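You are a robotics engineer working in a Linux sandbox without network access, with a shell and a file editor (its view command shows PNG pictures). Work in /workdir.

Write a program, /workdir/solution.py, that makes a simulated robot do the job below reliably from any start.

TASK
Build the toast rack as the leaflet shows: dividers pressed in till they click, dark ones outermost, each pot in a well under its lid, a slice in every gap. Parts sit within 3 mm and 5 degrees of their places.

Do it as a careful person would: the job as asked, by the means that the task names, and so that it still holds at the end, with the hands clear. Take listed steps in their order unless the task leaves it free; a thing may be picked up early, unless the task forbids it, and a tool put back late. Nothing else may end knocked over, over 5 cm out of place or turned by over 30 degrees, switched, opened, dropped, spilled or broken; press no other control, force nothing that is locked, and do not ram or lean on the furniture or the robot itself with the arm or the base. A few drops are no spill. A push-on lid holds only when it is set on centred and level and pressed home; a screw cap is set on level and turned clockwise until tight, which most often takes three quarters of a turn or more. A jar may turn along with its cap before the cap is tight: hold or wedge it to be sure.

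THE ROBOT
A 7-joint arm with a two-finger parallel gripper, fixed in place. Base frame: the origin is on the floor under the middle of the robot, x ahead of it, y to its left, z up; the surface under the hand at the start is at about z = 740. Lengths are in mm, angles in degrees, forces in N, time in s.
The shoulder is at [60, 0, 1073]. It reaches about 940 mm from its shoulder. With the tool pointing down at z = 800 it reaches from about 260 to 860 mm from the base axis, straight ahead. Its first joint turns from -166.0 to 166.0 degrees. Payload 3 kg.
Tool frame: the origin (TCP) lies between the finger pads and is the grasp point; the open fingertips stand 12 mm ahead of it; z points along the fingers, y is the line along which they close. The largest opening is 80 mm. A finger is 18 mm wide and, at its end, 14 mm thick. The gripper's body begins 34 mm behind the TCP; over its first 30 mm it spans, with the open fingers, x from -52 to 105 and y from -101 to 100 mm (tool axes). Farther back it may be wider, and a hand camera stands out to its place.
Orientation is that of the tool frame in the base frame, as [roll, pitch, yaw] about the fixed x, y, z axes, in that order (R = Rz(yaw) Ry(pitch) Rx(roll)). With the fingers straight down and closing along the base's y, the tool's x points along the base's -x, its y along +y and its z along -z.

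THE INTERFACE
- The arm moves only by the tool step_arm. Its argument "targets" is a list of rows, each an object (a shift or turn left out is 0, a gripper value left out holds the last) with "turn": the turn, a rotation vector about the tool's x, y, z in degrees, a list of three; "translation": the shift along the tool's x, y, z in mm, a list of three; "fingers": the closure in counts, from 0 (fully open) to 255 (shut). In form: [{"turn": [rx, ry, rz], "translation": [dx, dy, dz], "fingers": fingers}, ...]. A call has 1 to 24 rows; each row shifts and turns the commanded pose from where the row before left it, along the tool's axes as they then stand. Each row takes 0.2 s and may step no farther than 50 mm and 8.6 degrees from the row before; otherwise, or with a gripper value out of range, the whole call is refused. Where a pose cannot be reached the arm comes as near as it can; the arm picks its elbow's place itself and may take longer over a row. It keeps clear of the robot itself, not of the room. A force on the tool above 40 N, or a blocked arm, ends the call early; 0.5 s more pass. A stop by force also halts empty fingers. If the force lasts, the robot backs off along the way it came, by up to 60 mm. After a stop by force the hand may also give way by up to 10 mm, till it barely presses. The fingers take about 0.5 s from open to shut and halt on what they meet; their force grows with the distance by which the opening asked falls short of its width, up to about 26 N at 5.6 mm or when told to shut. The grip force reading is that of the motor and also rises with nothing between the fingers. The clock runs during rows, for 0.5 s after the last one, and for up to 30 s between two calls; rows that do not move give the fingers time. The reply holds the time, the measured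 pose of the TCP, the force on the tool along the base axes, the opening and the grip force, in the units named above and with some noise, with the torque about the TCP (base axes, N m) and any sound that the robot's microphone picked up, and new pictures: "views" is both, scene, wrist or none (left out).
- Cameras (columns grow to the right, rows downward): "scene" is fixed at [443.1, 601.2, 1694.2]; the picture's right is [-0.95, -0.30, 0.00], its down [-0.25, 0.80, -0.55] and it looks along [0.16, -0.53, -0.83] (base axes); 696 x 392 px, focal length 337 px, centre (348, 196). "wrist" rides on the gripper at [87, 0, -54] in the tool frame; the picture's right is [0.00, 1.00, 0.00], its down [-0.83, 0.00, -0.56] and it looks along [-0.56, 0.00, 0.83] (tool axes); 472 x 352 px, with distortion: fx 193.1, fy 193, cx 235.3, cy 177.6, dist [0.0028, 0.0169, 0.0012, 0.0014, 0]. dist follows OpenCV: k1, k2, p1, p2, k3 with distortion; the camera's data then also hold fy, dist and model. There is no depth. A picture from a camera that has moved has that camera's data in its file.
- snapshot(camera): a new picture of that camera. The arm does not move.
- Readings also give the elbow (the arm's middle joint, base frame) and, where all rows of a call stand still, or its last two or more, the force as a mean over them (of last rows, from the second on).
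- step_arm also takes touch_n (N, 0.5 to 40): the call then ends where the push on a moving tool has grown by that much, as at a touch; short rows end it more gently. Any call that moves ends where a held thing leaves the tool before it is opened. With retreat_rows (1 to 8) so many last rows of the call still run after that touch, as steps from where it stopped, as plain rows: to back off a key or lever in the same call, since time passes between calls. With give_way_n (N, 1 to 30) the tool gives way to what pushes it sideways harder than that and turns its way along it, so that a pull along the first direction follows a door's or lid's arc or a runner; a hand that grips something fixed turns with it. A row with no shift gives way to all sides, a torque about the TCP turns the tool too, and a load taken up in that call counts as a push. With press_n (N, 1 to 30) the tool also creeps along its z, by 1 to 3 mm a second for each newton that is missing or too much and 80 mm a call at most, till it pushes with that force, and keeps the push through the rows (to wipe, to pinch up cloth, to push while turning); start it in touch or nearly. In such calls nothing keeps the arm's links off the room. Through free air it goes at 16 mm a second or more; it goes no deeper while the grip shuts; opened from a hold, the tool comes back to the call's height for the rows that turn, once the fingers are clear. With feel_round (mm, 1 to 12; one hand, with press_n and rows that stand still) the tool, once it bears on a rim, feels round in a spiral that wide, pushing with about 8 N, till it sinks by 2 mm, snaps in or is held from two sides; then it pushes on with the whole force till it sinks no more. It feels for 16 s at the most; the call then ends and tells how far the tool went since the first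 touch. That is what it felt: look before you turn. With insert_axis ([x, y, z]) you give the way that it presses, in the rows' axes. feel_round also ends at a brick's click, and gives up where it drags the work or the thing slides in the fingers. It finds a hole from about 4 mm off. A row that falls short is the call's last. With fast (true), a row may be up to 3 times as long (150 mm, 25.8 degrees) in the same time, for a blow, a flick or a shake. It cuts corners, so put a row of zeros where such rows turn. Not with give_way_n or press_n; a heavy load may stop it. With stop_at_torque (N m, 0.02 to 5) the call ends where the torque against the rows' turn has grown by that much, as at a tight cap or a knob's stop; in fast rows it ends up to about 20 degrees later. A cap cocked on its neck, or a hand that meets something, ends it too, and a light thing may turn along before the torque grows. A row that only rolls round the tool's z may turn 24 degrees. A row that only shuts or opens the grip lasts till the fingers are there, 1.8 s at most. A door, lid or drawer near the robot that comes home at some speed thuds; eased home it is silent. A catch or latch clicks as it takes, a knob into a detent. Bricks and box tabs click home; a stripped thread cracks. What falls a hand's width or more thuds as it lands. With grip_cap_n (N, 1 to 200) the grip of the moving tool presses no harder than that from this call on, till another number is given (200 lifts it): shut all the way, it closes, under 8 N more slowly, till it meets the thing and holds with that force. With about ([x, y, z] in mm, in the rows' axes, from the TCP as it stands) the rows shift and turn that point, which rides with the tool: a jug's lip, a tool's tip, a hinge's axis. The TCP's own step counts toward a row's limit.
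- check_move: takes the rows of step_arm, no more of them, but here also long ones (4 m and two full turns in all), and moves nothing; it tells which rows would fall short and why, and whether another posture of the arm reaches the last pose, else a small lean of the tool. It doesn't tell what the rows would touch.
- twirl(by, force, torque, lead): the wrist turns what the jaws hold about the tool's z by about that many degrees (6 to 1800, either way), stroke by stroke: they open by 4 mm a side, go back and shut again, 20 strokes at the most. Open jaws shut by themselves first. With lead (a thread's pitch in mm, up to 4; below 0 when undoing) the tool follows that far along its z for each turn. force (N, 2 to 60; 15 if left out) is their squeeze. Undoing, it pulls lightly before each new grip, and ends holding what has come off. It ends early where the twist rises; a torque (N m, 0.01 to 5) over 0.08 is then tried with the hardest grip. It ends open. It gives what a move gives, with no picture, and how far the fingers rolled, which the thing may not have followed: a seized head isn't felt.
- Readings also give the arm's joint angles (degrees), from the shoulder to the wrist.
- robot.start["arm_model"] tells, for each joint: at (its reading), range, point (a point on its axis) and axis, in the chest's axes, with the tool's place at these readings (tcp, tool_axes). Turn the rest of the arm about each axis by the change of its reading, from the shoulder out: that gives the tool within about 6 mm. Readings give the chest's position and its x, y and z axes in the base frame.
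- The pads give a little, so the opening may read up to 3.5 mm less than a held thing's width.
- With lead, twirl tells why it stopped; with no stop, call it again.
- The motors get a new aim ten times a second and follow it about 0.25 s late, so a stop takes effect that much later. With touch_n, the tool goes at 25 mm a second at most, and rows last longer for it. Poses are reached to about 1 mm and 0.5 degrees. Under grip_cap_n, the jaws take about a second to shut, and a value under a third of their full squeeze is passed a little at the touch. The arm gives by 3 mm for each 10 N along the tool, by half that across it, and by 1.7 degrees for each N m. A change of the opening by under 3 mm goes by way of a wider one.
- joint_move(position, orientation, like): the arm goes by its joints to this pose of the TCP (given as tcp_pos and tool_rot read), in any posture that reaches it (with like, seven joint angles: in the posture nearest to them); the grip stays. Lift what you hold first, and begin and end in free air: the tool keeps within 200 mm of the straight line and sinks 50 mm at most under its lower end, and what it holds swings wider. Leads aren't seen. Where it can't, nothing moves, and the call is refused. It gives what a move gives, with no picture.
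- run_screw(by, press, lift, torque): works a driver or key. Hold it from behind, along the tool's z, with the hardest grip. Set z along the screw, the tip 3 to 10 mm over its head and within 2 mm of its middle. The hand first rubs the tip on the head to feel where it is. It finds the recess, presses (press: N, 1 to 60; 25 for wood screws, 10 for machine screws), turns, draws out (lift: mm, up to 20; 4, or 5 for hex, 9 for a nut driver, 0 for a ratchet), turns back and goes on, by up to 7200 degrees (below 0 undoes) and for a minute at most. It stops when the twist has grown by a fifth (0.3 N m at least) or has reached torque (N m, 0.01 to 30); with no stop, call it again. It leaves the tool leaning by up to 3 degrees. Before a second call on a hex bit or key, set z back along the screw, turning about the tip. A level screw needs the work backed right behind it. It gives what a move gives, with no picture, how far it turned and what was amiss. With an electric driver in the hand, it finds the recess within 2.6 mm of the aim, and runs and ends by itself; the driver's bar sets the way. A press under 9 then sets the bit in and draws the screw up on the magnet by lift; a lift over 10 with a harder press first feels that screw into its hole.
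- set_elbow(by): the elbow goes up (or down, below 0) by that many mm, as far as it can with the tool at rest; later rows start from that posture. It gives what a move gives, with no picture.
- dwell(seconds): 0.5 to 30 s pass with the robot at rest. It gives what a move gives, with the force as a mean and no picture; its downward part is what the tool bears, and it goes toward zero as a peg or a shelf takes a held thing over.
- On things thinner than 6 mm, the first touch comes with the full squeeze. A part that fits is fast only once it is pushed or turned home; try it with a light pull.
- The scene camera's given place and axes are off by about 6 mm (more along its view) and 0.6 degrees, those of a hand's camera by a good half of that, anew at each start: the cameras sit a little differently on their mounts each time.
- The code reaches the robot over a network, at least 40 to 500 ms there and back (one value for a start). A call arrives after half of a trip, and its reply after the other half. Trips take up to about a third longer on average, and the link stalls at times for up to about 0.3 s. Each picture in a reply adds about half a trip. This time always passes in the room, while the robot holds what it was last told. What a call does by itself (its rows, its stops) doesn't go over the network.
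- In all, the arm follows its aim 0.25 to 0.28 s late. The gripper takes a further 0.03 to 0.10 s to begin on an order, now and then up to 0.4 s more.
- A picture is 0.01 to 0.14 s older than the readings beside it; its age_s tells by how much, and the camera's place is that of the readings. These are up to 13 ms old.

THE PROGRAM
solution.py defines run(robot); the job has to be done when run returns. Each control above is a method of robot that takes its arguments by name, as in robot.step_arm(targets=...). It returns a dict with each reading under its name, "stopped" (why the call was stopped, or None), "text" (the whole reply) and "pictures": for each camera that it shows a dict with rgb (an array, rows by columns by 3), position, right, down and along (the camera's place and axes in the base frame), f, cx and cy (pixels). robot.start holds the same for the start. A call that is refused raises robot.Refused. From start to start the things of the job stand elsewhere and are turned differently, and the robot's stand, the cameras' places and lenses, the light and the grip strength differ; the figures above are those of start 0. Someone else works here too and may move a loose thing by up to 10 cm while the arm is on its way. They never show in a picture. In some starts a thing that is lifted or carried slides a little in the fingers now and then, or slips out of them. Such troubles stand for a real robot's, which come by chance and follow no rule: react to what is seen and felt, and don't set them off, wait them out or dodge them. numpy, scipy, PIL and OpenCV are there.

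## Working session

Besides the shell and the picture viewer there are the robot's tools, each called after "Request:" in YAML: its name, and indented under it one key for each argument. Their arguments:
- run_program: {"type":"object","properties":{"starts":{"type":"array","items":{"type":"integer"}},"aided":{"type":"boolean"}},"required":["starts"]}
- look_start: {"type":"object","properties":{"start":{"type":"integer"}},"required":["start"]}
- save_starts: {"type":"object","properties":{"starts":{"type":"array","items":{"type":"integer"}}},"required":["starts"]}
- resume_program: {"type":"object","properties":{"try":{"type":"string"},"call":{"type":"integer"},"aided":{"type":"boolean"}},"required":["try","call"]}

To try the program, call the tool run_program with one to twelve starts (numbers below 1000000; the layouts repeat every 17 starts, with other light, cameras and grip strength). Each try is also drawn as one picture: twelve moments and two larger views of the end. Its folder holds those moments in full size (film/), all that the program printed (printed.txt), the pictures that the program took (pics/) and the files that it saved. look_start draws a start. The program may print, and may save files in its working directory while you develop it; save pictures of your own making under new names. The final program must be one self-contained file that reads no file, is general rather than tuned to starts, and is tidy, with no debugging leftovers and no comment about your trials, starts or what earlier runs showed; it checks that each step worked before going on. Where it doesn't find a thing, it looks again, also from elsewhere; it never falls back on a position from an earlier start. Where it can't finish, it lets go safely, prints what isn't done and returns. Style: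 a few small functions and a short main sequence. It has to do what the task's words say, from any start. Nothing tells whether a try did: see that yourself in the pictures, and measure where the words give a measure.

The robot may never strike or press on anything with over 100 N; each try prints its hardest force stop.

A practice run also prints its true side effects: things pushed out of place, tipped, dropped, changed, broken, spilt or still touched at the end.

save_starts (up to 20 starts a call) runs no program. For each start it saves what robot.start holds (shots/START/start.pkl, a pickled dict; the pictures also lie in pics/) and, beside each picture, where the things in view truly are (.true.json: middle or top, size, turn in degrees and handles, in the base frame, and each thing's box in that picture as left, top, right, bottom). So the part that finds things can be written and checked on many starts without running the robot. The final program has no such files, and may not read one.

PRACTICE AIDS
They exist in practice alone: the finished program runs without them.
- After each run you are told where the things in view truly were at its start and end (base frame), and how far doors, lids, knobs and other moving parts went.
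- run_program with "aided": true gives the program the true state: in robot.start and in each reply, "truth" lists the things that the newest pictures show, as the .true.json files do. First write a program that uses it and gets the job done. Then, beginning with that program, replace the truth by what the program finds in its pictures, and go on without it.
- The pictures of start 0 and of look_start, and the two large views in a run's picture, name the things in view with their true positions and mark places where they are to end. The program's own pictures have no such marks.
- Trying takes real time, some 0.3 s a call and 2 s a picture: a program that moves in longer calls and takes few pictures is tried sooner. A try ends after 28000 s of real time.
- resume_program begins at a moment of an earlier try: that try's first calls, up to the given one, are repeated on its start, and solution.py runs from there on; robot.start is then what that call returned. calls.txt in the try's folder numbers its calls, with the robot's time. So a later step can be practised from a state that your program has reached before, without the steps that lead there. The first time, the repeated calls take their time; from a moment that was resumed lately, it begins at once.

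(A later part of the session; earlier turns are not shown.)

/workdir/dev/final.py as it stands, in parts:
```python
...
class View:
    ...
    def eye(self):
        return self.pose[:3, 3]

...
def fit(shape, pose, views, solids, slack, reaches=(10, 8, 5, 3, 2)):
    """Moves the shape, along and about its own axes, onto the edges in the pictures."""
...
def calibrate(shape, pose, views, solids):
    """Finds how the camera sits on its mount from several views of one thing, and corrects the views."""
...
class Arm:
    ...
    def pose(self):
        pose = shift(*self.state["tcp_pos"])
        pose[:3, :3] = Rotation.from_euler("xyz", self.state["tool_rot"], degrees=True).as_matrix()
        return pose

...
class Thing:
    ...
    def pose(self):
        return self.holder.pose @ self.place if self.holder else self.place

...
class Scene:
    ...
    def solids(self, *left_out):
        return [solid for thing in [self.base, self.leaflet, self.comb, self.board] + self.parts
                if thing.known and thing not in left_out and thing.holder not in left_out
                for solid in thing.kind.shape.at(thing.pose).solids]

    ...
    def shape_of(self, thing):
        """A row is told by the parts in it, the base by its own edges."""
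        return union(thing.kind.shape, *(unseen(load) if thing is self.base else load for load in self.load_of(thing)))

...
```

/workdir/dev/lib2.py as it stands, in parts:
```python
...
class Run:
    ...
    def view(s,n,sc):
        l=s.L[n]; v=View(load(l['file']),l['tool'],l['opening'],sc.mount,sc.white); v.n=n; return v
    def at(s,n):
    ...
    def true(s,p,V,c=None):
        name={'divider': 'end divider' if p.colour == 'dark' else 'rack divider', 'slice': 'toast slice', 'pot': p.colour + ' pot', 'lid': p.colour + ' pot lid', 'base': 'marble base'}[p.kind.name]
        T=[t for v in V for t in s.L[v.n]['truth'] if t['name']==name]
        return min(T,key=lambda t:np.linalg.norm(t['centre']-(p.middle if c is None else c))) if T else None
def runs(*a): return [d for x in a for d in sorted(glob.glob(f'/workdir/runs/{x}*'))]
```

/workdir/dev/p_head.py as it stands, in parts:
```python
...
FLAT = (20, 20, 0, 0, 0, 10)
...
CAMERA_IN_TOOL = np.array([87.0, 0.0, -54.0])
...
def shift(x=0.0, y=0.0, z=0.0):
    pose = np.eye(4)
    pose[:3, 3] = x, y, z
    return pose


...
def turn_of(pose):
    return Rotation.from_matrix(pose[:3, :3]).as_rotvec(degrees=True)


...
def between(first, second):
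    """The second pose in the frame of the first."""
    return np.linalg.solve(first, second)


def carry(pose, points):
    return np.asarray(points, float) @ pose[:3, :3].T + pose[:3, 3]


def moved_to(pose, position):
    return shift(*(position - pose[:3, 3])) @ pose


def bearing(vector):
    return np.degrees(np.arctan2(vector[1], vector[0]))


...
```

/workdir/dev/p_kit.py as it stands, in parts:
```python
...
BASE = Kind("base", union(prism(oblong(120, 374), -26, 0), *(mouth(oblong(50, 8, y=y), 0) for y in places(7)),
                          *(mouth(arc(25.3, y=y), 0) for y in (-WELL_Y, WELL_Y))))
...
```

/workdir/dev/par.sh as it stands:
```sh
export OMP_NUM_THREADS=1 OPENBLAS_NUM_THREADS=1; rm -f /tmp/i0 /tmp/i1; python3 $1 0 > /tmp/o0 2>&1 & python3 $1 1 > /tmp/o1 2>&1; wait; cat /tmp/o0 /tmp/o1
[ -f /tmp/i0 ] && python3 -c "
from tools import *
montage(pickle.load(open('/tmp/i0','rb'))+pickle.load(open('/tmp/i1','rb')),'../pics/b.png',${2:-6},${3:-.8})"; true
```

```bash
cd /workdir/dev; cat > u10.py <<'E'
from lib2 import *
for d in runs('015_start26','015_start28','015_start18'):
    r=Run(d); sc,p,V=r.at(0); sc.mount=np.eye(4)
    for i in (0,2,4,5,6,7,8,9,12,16,17,18,19):
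        v=r.view(i,sc); C=between(r.L[i]['tool'],v.pose); print(r.name[-2:],i,C[:3,3].round(2),turn_of(between(between(r.L[0]['tool'],r.view(0,sc).pose),C)).round(2),round(bearing(r.L[i]['tool'][:3,0])))
E
python3 u10.py | sed 's/  */ /g; s/\[ /[/g' | head -26
```

```text
26 0 [85.84 0.21 -53.44] [-0. 0. -0.] 109
26 2 [86.12 -0.96 -53.55] [0.11 -0.08 0.09] 169
26 4 [86.97 -0.95 -53.21] [0.13 -0.07 0.1 ] -131
26 5 [85.91 0.32 -53.63] [0.01 0. 0.08] 87
26 6 [86.04 -1.18 -52.9 ] [0.08 -0.04 0.01] 167
26 7 [86.04 -0.78 -53.65] [0.06 -0.08 0.09] 168
26 8 [87.4 -0.61 -53.13] [0.16 -0.02 0.03] -103
26 9 [87.66 0.7 -53.2 ] [0.18 0.07 0.13] -23
26 12 [85.7 -0.48 -53.23] [0.02 -0.04 0.05] 142
26 16 [85.94 -0.7 -53.35] [0.07 -0.05 -0. ] 175
26 17 [85.65 -0.03 -53.25] [0.07 -0.06 -0.01] 130
26 18 [85.52 -0.17 -53.7 ] [0.09 -0.04 0.03] 130
26 19 [85.65 -1.06 -53.8 ] [0.09 -0.01 0.04] 175
28 0 [87.15 0.53 -53.22] [-0. -0. 0.] 123
28 2 [86.22 0.54 -53.2 ] [-0.06 0.09 0.07] -177
28 4 [86.06 0.12 -53.86] [0.02 -0.02 0.11] -116
28 5 [87.37 0.52 -53.24] [0.02 -0.02 0.06] 93
28 6 [86.58 0.87 -53.4 ] [0.02 -0.01 0.06] 173
28 7 [86.76 0.71 -53.55] [0.03 0.04 0.04] 174
28 8 [86.09 -0.08 -53.47] [0. -0.01 0.09] -97
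28 9 [86.46 -0.69 -53.4 ] [0.03 -0.09 0.02] -17
28 12 [86.83 0.48 -53.56] [0.05 0.05 0.06] 147
28 16 [86.61 0.6 -53.15] [-0.02 0.01 0.01] -180
28 17 [86.01 -0.24 -53.3 ] [-0.03 0. 0.01] -91
28 18 [85.92 -0.29 -53.65] [0.04 -0.01 0.03] -91
28 19 [86.6 0.57 -53.3 ] [-0.01 0.04 -0.01] -180
```

```bash
cd /workdir/dev; cat > u10.py <<'E'
from lib2 import *
k=int(sys.argv[1]); R={}
for d in runs('013','014','015')[k::2]:
    r=Run(d)
    if r.name=='014_start4': continue
    n=next(i for i,e in enumerate(r.E) if e['tag']=='spot')
    for mode in 'now','tool','w','toolpos':
        sc,p,V=r.at(n); sc.mount=np.eye(4); V=[r.view(i,sc) for i in range(16)]; t=r.true(sc.base,V); T=[r.L[i]['tool'] for i in range(16)]
        C=between(T[0],V[0].pose)
        A=np.vstack([np.hstack([x[:3,:3],np.eye(3)]) for x in T[:10]]); b=np.concatenate([v.eye-carry(x,CAMERA_IN_TOOL) for v,x in zip(V[:10],T)])
        w=np.linalg.lstsq(A,b,rcond=None)[0][3:]
        for v,x in zip(V,T):
            if mode=='tool': v.pose=x@C
            if mode=='w': v.pose=shift(*-w)@v.pose
            if mode=='toolpos': v.pose=moved_to(v.pose,(x@C)[:3,3])
        sc.base.place,M=calibrate(BASE.shape,sc.base.pose,V[:10],[])
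        for v in V[10:]: v.pose=v.pose@M
        for row,vs in (sc.board,V[10:13]),(sc.comb,V[13:16]): row.place=fit(sc.shape_of(row),row.pose,vs,sc.solids(row),FLAT,(5,3,2,2))
        D={tuple(t['centre']) for v in V for t in r.L[v.n]['truth'] if t['name'].endswith(' divider')}
        de=np.mean([min((q.middle-c for q in sc.dividers),key=np.linalg.norm) for c in D],0)
        D={tuple(t['centre']) for v in V for t in r.L[v.n]['truth'] if t['name']=='toast slice'}
        se=np.mean([min((q.middle-c for q in sc.slices),key=np.linalg.norm) for c in D],0)
        sv=np.array([fit(BASE.shape,sc.base.pose,[v],[],FLAT,(3,2,2))[:2,3]-sc.base.pose[:2,3] for v in V[5:10]])
        R.setdefault(mode,[]).append([*(sc.base.middle-t['centre'])[:2],*de[:2],*se[:2],np.sqrt((sv**2).mean())])
for m,x in R.items(): x=np.array(x); print(m,'rms',np.sqrt((x**2).mean(0)).round(2),'mean',x.mean(0).round(2))
E
bash par.sh u10.py | sed 's/  */ /g; s/\[ /[/g'
```

```text
now rms [0.57 0.57 0.54 0.58 0.53 0.67 0.12] mean [-0.05 -0.1 -0. -0.14 0.02 -0.19 0.11]
tool rms [0.27 0.29 0.14 0.36 0.26 0.28 0.13] mean [-0.09 -0.2 -0.01 -0.29 0.01 -0.22 0.13]
w rms [0.35 0.33 0.19 0.3 0.34 0.42 0.11] mean [0.07 -0.13 0.09 -0.17 0.16 -0.22 0.11]
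toolpos rms [0.34 0.35 0.24 0.33 0.28 0.39 0.11] mean [0.07 -0.14 0.11 -0.19 0.12 -0.19 0.11]
now rms [0.72 0.85 0.59 0.89 0.55 0.77 0.12] mean [0.2 0.06 0.23 -0.24 0.22 -0.05 0.12]
tool rms [0.29 0.29 0.14 0.33 0.22 0.13 0.12] mean [-0.02 0.15 -0.02 -0.26 0.02 0.02 0.11]
w rms [0.4 0.28 0.18 0.38 0.23 0.25 0.11] mean [-0.09 0.06 -0.08 -0.25 -0.06 -0.06 0.11]
toolpos rms [0.36 0.25 0.07 0.47 0.23 0.25 0.13] mean [-0.09 0.08 -0.04 -0.29 -0.07 -0.03 0.12]
```

```bash
cd /workdir/dev && wc -l p_*.py && cat p_head.py p_view.py p_arm.py p_scene.py
```

```text
  145 p_arm.py
  105 p_head.py
  261 p_job.py
   69 p_kit.py
  189 p_look.py
  120 p_scene.py
  203 p_search.py
   86 p_shape.py
  129 p_view.py
 1307 total
"""Builds the toast rack: light dividers, dark dividers, pots, lids, toast.

Lengths are in mm and angles in degrees; poses are 4 x 4 matrices in the base frame.
Plates (dividers, slices), their rows and the marble base share one convention:
x runs along a plate, y along the row, z up.
"""
from contextlib import suppress
from dataclasses import dataclass
from itertools import product

import cv2
import numpy as np
from scipy import ndimage
from scipy.spatial import ConvexHull
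from scipy.spatial.transform import Rotation

# The kit.
TABLE_Z = 740.0
PITCH = 36.0
WELL_Y, WELL_DEPTH = 151.0, 14.0
LID_SEAT = 41.0

UP = np.array([0.0, 0.0, 1.0])
RANDOM = np.random.default_rng(0)

# Slack of a fit, along and about x, y and z.
FREE = (20, 20, 20, 20, 20, 20)
FLAT = (20, 20, 0, 0, 0, 10)
NUDGE = (4, 4, 0, 0, 0, 2)

# Scores from which the pictures count as showing a thing.
GLIMPSED, HOLDER_SEEN, SEATED_SEEN = 0.15, 0.25, 0.35

# Close looks: the camera's heading and lean, and its distance.
THREE_SIDES = (-65, 5, 210), (0, 22, 210), (65, 5, 210)
ALL_ROUND = (-80, 10, 230), (0, -15, 250), (0, 30, 200), (90, 10, 230), (170, 0, 230)

REGRIP_COST = 40

# The robot.
UPPER_ARM, FOREARM, FOREARM_KINK = 326.6, 392.8, 12.1
WRIST_BEHIND_TCP, WRIST_OFFSET = 207.0, 88.0
CAMERA_IN_TOOL = np.array([87.0, 0.0, -54.0])
SIGHT_IN_TOOL = np.array([-0.45, 0.0, 0.893])
SAFE_Z = TABLE_Z + 160


class Trouble(Exception):
    """A step did not work."""


class Missing(Trouble):
    """A part is nowhere to be seen."""


# ---------------------------------------------------------------- geometry

def shift(x=0.0, y=0.0, z=0.0):
    pose = np.eye(4)
    pose[:3, 3] = x, y, z
    return pose


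def turn(x=0.0, y=0.0, z=0.0):
    pose = np.eye(4)
    pose[:3, :3] = cv2.Rodrigues(np.radians([x, y, z]))[0]
    return pose


def turn_of(pose):
    return Rotation.from_matrix(pose[:3, :3]).as_rotvec(degrees=True)


def share_of(pose, share):
    return shift(*share * pose[:3, 3]) @ turn(*share * turn_of(pose))


def between(first, second):
    """The second pose in the frame of the first."""
    return np.linalg.solve(first, second)


def carry(pose, points):
    return np.asarray(points, float) @ pose[:3, :3].T + pose[:3, 3]


def moved_to(pose, position):
    return shift(*(position - pose[:3, 3])) @ pose


def bearing(vector):
    return np.degrees(np.arctan2(vector[1], vector[0]))


def wrap(angle, low=-180.0):
    return (angle - low) % 360 + low


def unit(vectors):
    return vectors / (np.linalg.norm(vectors, axis=-1, keepdims=True) + 1e-12)


def hand_down(heading, lean=0.0):
    """Fingers down, camera facing the heading; a positive lean raises the camera."""
    return turn(z=heading) @ turn(y=180 + lean)


# ---------------------------------------------------------------- pictures

class View:
    """An undistorted picture and its camera, with the fingers masked out."""

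    def __init__(self, picture, tool, opening, mount, white):
        picture = {"fy": picture["f"], "dist": [0] * 5, **picture}
        self.lens = np.array([[picture["f"], 0, picture["cx"]], [0, picture["fy"], picture["cy"]], [0, 0, 1]])
        self.pose = np.eye(4)
        self.pose[:3] = np.transpose([picture[key] for key in ("right", "down", "along", "position")])
        self.pose, self.white = self.pose @ mount, white
        rgb = np.float32(picture["rgb"])
        maps = cv2.initUndistortRectifyMap(self.lens, np.array(picture["dist"], float), None, self.lens,
                                           rgb.shape[1::-1], cv2.CV_32FC1)
        self.rgb = np.maximum(cv2.remap(rgb, *maps, cv2.INTER_CUBIC, borderMode=cv2.BORDER_REPLICATE), 0)
        self.clear = cv2.remap(np.pad(np.ones_like(rgb[6:-20, 4:-4, 0]), ((6, 20), (4, 4))), *maps, cv2.INTER_NEAREST)
        for side in (-1, 1):
            finger = lattice([-13, 13], side * (opening / 2 + np.array([-3, 22])), [15, -34])
            cv2.fillConvexPoly(self.clear, cv2.convexHull(np.int32(self.pixels(carry(tool, finger)))), 0)

    @property
    def eye(self):
        return self.pose[:3, 3]

    def pixels(self, points):
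        rays = (points - self.eye) @ (self.pose[:3, :3] @ self.lens.T)
        return rays[..., :2] / np.maximum(rays[..., 2:], 1e-3)

    def across(self, points, tangents):
        """Unit normals of edges in the picture."""
        step = unit(self.pixels(points + tangents) - self.pixels(points))
        return step[..., ::-1] * [-1, 1]


def sample(image, pixels):
    flat = np.float32(pixels).reshape(-1, 1, 2)
    values = [cv2.remap(image, flat[i:i + 30000], None, cv2.INTER_LINEAR) for i in range(0, len(flat), 30000)]
    return np.concatenate(values or [[]]).reshape(pixels.shape[:-1] + image.shape[2:])


def hidden(points, eye, solids):
    """Which points lie behind a solid."""
    result = np.zeros(len(points), bool)
    for _, planes in solids:
        near, far = (p @ planes[:, :3].T + planes[:, 3] + 0.4 for p in (eye, points))
        crossing = near / (near - far + 1e-9)
        result |= np.where(near > far, crossing, 0).max(1) < np.where(near <= far, crossing, 1).min(1).clip(max=1)
    return result


def facing(edges, eye):
    """Which edge samples show from the eye, or from several, and which of them lie on an outline."""
    first, second = (eye @ edges[:, i, :3].T > (edges[:, i] * edges[:, 0]).sum(1) for i in (2, 3))
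    fold = (edges[:, 2] * edges[:, 3]).sum(1)
    return (first != second) | (first & ((fold < 0.7) | (fold > 0.9999))), first != second


def visible_edges(shape, view, solids):
    edges = shape.edges[facing(shape.edges, view.eye)[0]]
    edges = edges[sample(view.clear, view.pixels(edges[:, 0, :3])) > 0.99]
    return edges[~hidden(edges[:, 0, :3], view.eye, shape.solids + solids)]


def match_edges(edges, view, reach):
    """Finds the picture's edge near each sample.

    A row holds the point, the pixels gained per mm that it moves, the pixels missing and a weight,
    which is higher for edges that run in a rare direction.
    """
    points = edges[:, 0, :3]
    pixels, across = view.pixels(points), view.across(points, edges[:, 1, :3])
    steps = np.arange(-reach - 2, reach + 2.1, 0.5)
    probes = pixels[:, None] + steps[:, None] * across[:, None]
    profile = sample(view.rgb, probes)
    slope = ndimage.gaussian_filter1d(profile, 1.2, axis=1, order=1, mode="nearest")
    strength = np.linalg.norm(slope / (profile.mean(1, keepdims=True) + 15), axis=2) * sample(view.clear, probes)
    left, middle, right = strength[:, 2:-4], strength[:, 3:-3], strength[:, 4:-2]
    merit = (middle > np.maximum(left, right)) * middle / (middle + 0.1) * np.exp(-(steps[3:-3] / reach) ** 2)
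    best = np.arange(len(points)), merit.argmax(1)
    miss = (steps[3:-3] + 0.25 * (right - left) / np.maximum(2 * middle - left - right, 1e-6))[best]
    gain = np.transpose([((view.pixels(points + axis) - pixels) * across).sum(1) for axis in np.eye(3)])
    parallels = ((across @ across.T) ** 8).sum(1) + 2
    return np.column_stack([points, gain, miss, merit[best] * (0.5 * len(points) / parallels) ** 0.7])[merit[best] > 0]


def levers(matches, frame):
    """Pixels gained per mm and per degree that the points move about the frame's axes."""
    points, gain = matches[:, :3], matches[:, 3:6]
    return np.hstack([gain @ frame[:3, :3], np.radians(np.cross(points - frame[:3, 3], gain) @ frame[:3, :3])])


def robust_step(gains, matches, slack, so_far, tolerance):
    """Least squares that discounts outliers and keeps the whole correction within about its slack."""
    gains, miss, merit = gains * slack, matches[:, 6], matches[:, 7]
    step = np.zeros(len(slack))
    for scale in (3 * tolerance, 1.5 * tolerance, tolerance, tolerance):
        weighted = gains.T * merit / (1 + ((miss - gains @ step) / scale) ** 2) ** 2
        step = np.linalg.solve(weighted @ gains + np.eye(len(slack)), weighted @ miss - so_far / np.maximum(slack, 1e-9))
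    return step * slack


def motion(step):
    return shift(*step[:3]) @ turn(*step[3:])


def fit(shape, pose, views, solids, slack, reaches=(10, 8, 5, 3, 2)):
    """Moves the shape, along and about its own axes, onto the edges in the pictures."""
    so_far = np.zeros(6)
    for reach in reaches:
        placed = shape.at(pose)
        matches = np.vstack([match_edges(visible_edges(placed, v, solids), v, reach) for v in views])
        step = robust_step(levers(matches, pose), matches, np.array(slack), so_far, reach / 2)
        pose, so_far = pose @ motion(step), so_far + step
    return pose


def calibrate(shape, pose, views, solids):
    """Finds how the camera sits on its mount from several views of one thing, and corrects the views."""
    mount, so_far, slack = np.eye(4), np.zeros(12), np.array([*FLAT, 3, 3, 3, 0.5, 0.5, 0.5])
    for reach in (8, 6, 4, 3, 2, 2, 2):
        found = [match_edges(visible_edges(shape.at(pose), v, solids), v, reach) for v in views]
        gains = np.vstack([np.hstack([levers(m, pose), -levers(m, v.pose)]) for m, v in zip(found, views)])
        step = robust_step(gains, np.vstack(found), slack, so_far, reach / 2)
        pose, mount, so_far = pose @ motion(step[:6]), mount @ motion(step[6:]), so_far + step
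        for view in views:
            view.pose = view.pose @ motion(step[6:])
    return pose, mount


# ---------------------------------------------------------------- the arm

HAND_BODY = np.vstack([lattice([-20, 0, 20], np.linspace(-66, 66, 8), [-34]),
                       lattice(np.linspace(-52, 48, 6), np.linspace(-101, 101, 11), [-42]),
                       lattice([-52, 0, 48], np.linspace(-101, 101, 7), [-80]),
                       lattice([68, 85, 103], [-30, -10, 10, 30], [-54]), lattice([120], [-30, 0, 30], [-80]),
                       np.insert(arc(70), 2, -115, axis=1)[::2], np.insert(arc(80), 2, -200, axis=1)[::2]])


def finger_points(opening):
    return np.vstack([lattice([-9, 0, 9], side * (opening / 2 + np.linspace(0, thickness, 3)), [z])
                      for side in (-1, 1) for z, thickness in ((12, 14), (-8, 14.5), (-20, 22))])


class Arm:
    """Moves the tool through absolute poses and keeps the last readings."""

    def __init__(self, robot):
        self.robot, self.state = robot, robot.start
        self.shoulder = np.add(robot.start["chest position"], robot.start["arm_model"]["point"][0])
        self.aim, self.held_width, self.clicks = self.pose, 0, 0

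    @property
    def pose(self):
        pose = shift(*self.state["tcp_pos"])
        pose[:3, :3] = Rotation.from_euler("xyz", self.state["tool_rot"], degrees=True).as_matrix()
        return pose

    @property
    def opening(self):
        return self.state["gripper_width"]

    @property
    def push(self):
        return self.state.get("mean force", self.state["wrist_force"])[2]

    def polar(self, heading, radius, height):
        return shift(*self.shoulder[:2], height) @ turn(z=heading) @ shift(radius)

    def heading(self, point):
        return bearing(point - self.shoulder)

    def posture(self, poses):
        """With the elbow up: the wrist's distance from the shoulder, its bend and the hand's twist."""
        x, y, z = np.einsum("...ij,...i->j...", poses[..., :3, :3], self.shoulder - poses[..., :3, 3])
        out, along = np.hypot(x, y) - WRIST_OFFSET, -z - WRIST_BEHIND_TCP
        span = np.hypot(out, along)
        corner = np.arccos(np.clip((FOREARM ** 2 + span ** 2 - UPPER_ARM ** 2) / (2 * FOREARM * span), -1, 1))
        return span, np.degrees(np.arctan2(out, along) - corner) - FOREARM_KINK, wrap(bearing((x, y)), -135)

    def strain(self, poses):
        """How awkward each tool pose is for the arm; infinite where it is out of reach."""
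        span, bend, twist = self.posture(poses)
        sideways = (poses[..., :3, 2] * unit(np.cross(poses[..., :3, 3] - self.shoulder, UP))).sum(-1)
        cost = (abs(twist) / 40 + 10 * sideways ** 2 + 4 * ramp(bend, 12, -24) + 4 * ramp(abs(span - 490), 170, 220)
                + 4 * ramp(abs(twist - 45), 135, 153))
        reached = (span > 235) & (span < 706) & (bend > -24) & (abs(twist - 45) < 153) & (poses[..., 2, 2] < -0.15)
        return np.where(reached, cost, np.inf)

    def within_reach(self, pose):
        """Draws a pose in or pushes it out until the wrist is at a workable distance from the shoulder."""
        outward = unit((pose[:3, 3] - self.shoulder) * [1, 1, 0])
        for _ in range(2):
            span = self.posture(pose)[0]
            pose = shift(*outward * (np.clip(span, 228, 712) - span)) @ pose
        return pose

    def path(self, start, goal, step):
        """Poses along the straight way, turning the way round that the wrist can."""
        a, b = start[:3, 3], goal[:3, 3]
        spin = self.posture(goal)[2] - self.posture(start)[2] + wrap(self.heading(b) - self.heading(a))
        tilt = turn_of(between(start, turn(z=-spin) @ goal))
        count = int(max(np.linalg.norm(b - a) / step, (abs(spin) + np.linalg.norm(tilt)) / 8)) + 1
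        return [self.within_reach(moved_to(turn(z=t * spin) @ start @ turn(*t * tilt), a + t * (b - a)))
                for t in np.arange(1, count + 1) / count]

    def note(self, reply):
        self.state = reply
        sounds = " ".join(line for line in reply["text"].splitlines() if line.startswith("heard"))
        self.clicks += sounds.count("snap") - sounds.count("pop")
        if self.opening < self.held_width - 5:
            self.aim, self.held_width = self.pose, 0
            raise Trouble("it slipped out of the fingers")

    def send(self, rows, **options):
        """Runs the rows; tells whether they all ran in full."""
        self.note(self.robot.step_arm(targets=rows, **options))
        done = not self.state["stopped"] and "out of reach" not in self.state["text"]
        if not done or "give_way_n" in options or "press_n" in options:
            self.aim = self.pose
        return done

    def move(self, *goals, step=42, rest=0, **options):
        rows = []
        for goal in goals:
            for pose in self.path(self.aim, goal, step):
                change = between(self.aim, pose)
                change[:3, 3] /= max(1, np.linalg.norm(change[:3, 3]) / 49)
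                rows.append({"translation": change[:3, 3].tolist(), "turn": turn_of(change).tolist()})
                self.aim = self.aim @ change
        rows += [{}] * rest
        return all(self.send(rows[i:i + 24], **options) for i in range(0, len(rows), 24))

    def lift(self, height, **options):
        return self.move(shift(z=height) @ self.aim, **options)

    def rise(self):
        if self.aim[2, 3] < SAFE_Z - 20:
            self.lift(SAFE_Z - self.aim[2, 3], step=25)

    def settle(self, goal, tolerance, point=(0, 0, 0)):
        """Corrects the aim until a point that rides with the tool is over its goal."""
        for _ in range(6):
            error = carry(goal, point) - carry(self.pose, point)
            tilt = turn_of(between(self.pose, goal))
            if np.hypot(*error[:2]) < tolerance and abs(error[2]) < 1.2 and abs(tilt).max() < 0.7 or self.push > 5:
                break
            drift = between(self.aim, self.pose)
            self.aim = self.aim @ share_of(drift, 0.5 if np.linalg.norm(drift[:3, 3]) < 4 else 1.0)
            self.move(goal, step=10)

    def wound_up(self):
        return abs(self.state["joint angles"][2]) > 35 or abs(self.state["joint angles"][4]) > 70

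    def unwind(self):
        """Goes to a high, middling place and there takes the posture with the elbow up."""
        heading = self.heading(self.pose[:3, 3])
        home = self.polar(heading, 540, TABLE_Z + 340)[:3, 3]
        self.move(shift(z=max(0, TABLE_Z + 260 - self.aim[2, 3])) @ self.aim, moved_to(self.aim, home))
        try:
            self.note(self.robot.joint_move(position=home.tolist(), orientation=[180, 0, wrap(heading + 180)],
                                            like=[heading, 5, 0, 110, 0, 25, 0]))
        except self.robot.Refused as refusal:
            raise Trouble(f"the arm cannot change its posture: {refusal}") from None
        self.aim = self.pose

    def relax(self):
        self.send([{}] * 5, give_way_n=1)

    def set_fingers(self, opening, **options):
        self.held_width = 0
        if abs(opening - self.opening) > 1:
            self.send([{"fingers": round(255 * (1 - min(opening, 80) / 80))}, {}, {}], **options)


# ---------------------------------------------------------------- the scene

@dataclass(eq=False)
class Thing:
    """Its place is in the frame of its holder (a board, the base or the arm), its seat in that of the base."""
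    kind: Kind
    colour: str
    place: np.ndarray = None
    holder: object = None
    seat: np.ndarray = None

    def __str__(self):
        return f"{self.colour} {self.kind.name}"

    @property
    def known(self):
        return self.place is not None and getattr(self.holder, "known", True)

    @property
    def pose(self):
        return self.holder.pose @ self.place if self.holder else self.place

    @property
    def middle(self):
        return carry(self.pose, self.kind.shape.middle)


class Scene:
    """What is known of the camera, the table and the things on it."""

    def __init__(self, arm):
        self.arm, self.mount, self.white, self.table = arm, np.eye(4), np.ones(3, np.float32), None
        self.overview = View(arm.state["pictures"]["scene"], arm.pose, arm.opening, self.mount, None)
        self.overview.white = brightest_white([self.overview])
        eye, sight = self.overview.eye, self.overview.pose[:3, 2]
        self.heading = arm.heading(eye + sight * (TABLE_Z - eye[2]) / sight[2])
        self.base, self.leaflet = Thing(BASE, "white"), Thing(LEAFLET, "white")
        self.comb, self.board = Thing(COMB, "divider"), Thing(BOARD, "toast")
        self.dividers = [Thing(DIVIDER, "light", shift(y=y), self.comb) for y in places(7)]
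        self.slices = [Thing(SLICE, "toast", shift(y=y), self.board) for y in places(6)]
        self.pots = [Thing(POT, colour, seat=shift(0, y, -WELL_DEPTH)) for colour, y in (("jam", WELL_Y), ("honey", -WELL_Y))]
        self.lids = [Thing(LID, pot.colour, seat=pot.seat @ shift(z=LID_SEAT)) for pot in self.pots]

    @property
    def parts(self):
        """In the leaflet's order."""
        return self.dividers + self.pots + self.lids + self.slices

    def solids(self, *left_out):
        return [solid for thing in [self.base, self.leaflet, self.comb, self.board] + self.parts
                if thing.known and thing not in left_out and thing.holder not in left_out
                for solid in thing.kind.shape.at(thing.pose).solids]

    def ground(self, margin, *left_out):
        return relief(self.solids(self.arm, *left_out), margin)

    def load_of(self, holder):
        return [part.kind.shape.at(part.place) for part in self.parts if part.holder is holder]

    def shape_of(self, thing):
        """A row is told by the parts in it, the base by its own edges."""
        return union(thing.kind.shape, *(unseen(load) if thing is self.base else load for load in self.load_of(thing)))

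    def hand_points(self):
        return np.vstack([HAND_BODY, finger_points(self.arm.opening), *(load.skin for load in self.load_of(self.arm))])

    def on_table(self, points):
        return inside(self.table, points) > 0

    def picture(self):
        picture = self.arm.robot.snapshot(camera="wrist")["pictures"]["wrist"]
        return View(picture, self.arm.pose, self.arm.opening, self.mount, self.white)


# ---------------------------------------------------------------- getting about

def skimming(poses, points, ground, lowest):
    """Sets the poses to the heights at which the points just clear the things, or else to the lowest allowed."""
    poses = np.array(poses)
    needed = poses[:, 2, 3] + 18 - headroom(poses, points, ground)
    poses[:, 2, 3] = np.maximum(ndimage.maximum_filter1d(needed, 3), lowest)
    return poses


def high_way(scene, goal):
    arm = scene.arm
    start, end = (shift(z=max(0, SAFE_Z - pose[2, 3])) @ pose for pose in (arm.aim, goal))
    poses = np.array([start] + arm.path(start, end, 40))
    return skimming(poses, scene.hand_points(), scene.ground(15), poses[:, 2, 3])


def low_way(scene, goal):
    """A way for a held part that keeps it near the table: round other things rather than over them."""
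    arm, points, ground = scene.arm, scene.hand_points(), scene.ground(12)
    part = next(part for part in scene.parts if part.holder is arm)
    aside, skin, ways = unit(np.cross(goal[:3, 3] - arm.aim[:3, 3], UP)), part.kind.shape.skin, []
    for out, into, bow in product((0, -1, 1), (0, -1, 1), (0, -70, 70, -140, 140)):
        first = shift(*out * (np.ptp(skin[:, 0]) + 27) * part.pose[:2, 0]) @ arm.aim
        last = shift(*into * (np.ptp(skin[:, 0]) / 2 + 77) * scene.base.pose[:2, 0]) @ goal
        across = arm.path(first, last, 25 - abs(bow) / 20)
        across = [shift(*aside * bow * np.sin(np.pi * i / len(across))) @ pose for i, pose in enumerate(across, 1)]
        way = skimming([arm.aim] + arm.path(arm.aim, first, 25) + across + arm.path(last, goal, 25), points, ground, 0)
        height = headroom(way @ part.place, skin, lambda _: TABLE_Z)
        brink = ramp(inside(scene.table, way[:, :3, 3]), 120, 0)
        ways.append(((1 + (height / 40) ** 2 + 20 * brink + np.minimum(arm.strain(way), 500) / 10).sum(), way))
    return min(ways, key=lambda way: way[0])[1]


def travel(scene, goal, way=high_way):
    arm = scene.arm
    for again in (False, True):
        if again or arm.wound_up() and not arm.held_width:
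            arm.unwind()
        if arm.move(*way(scene, goal), goal, rest=1):
            return
        if "force" in str(arm.state["stopped"]):
            break
    raise Trouble("the way was not free")
```

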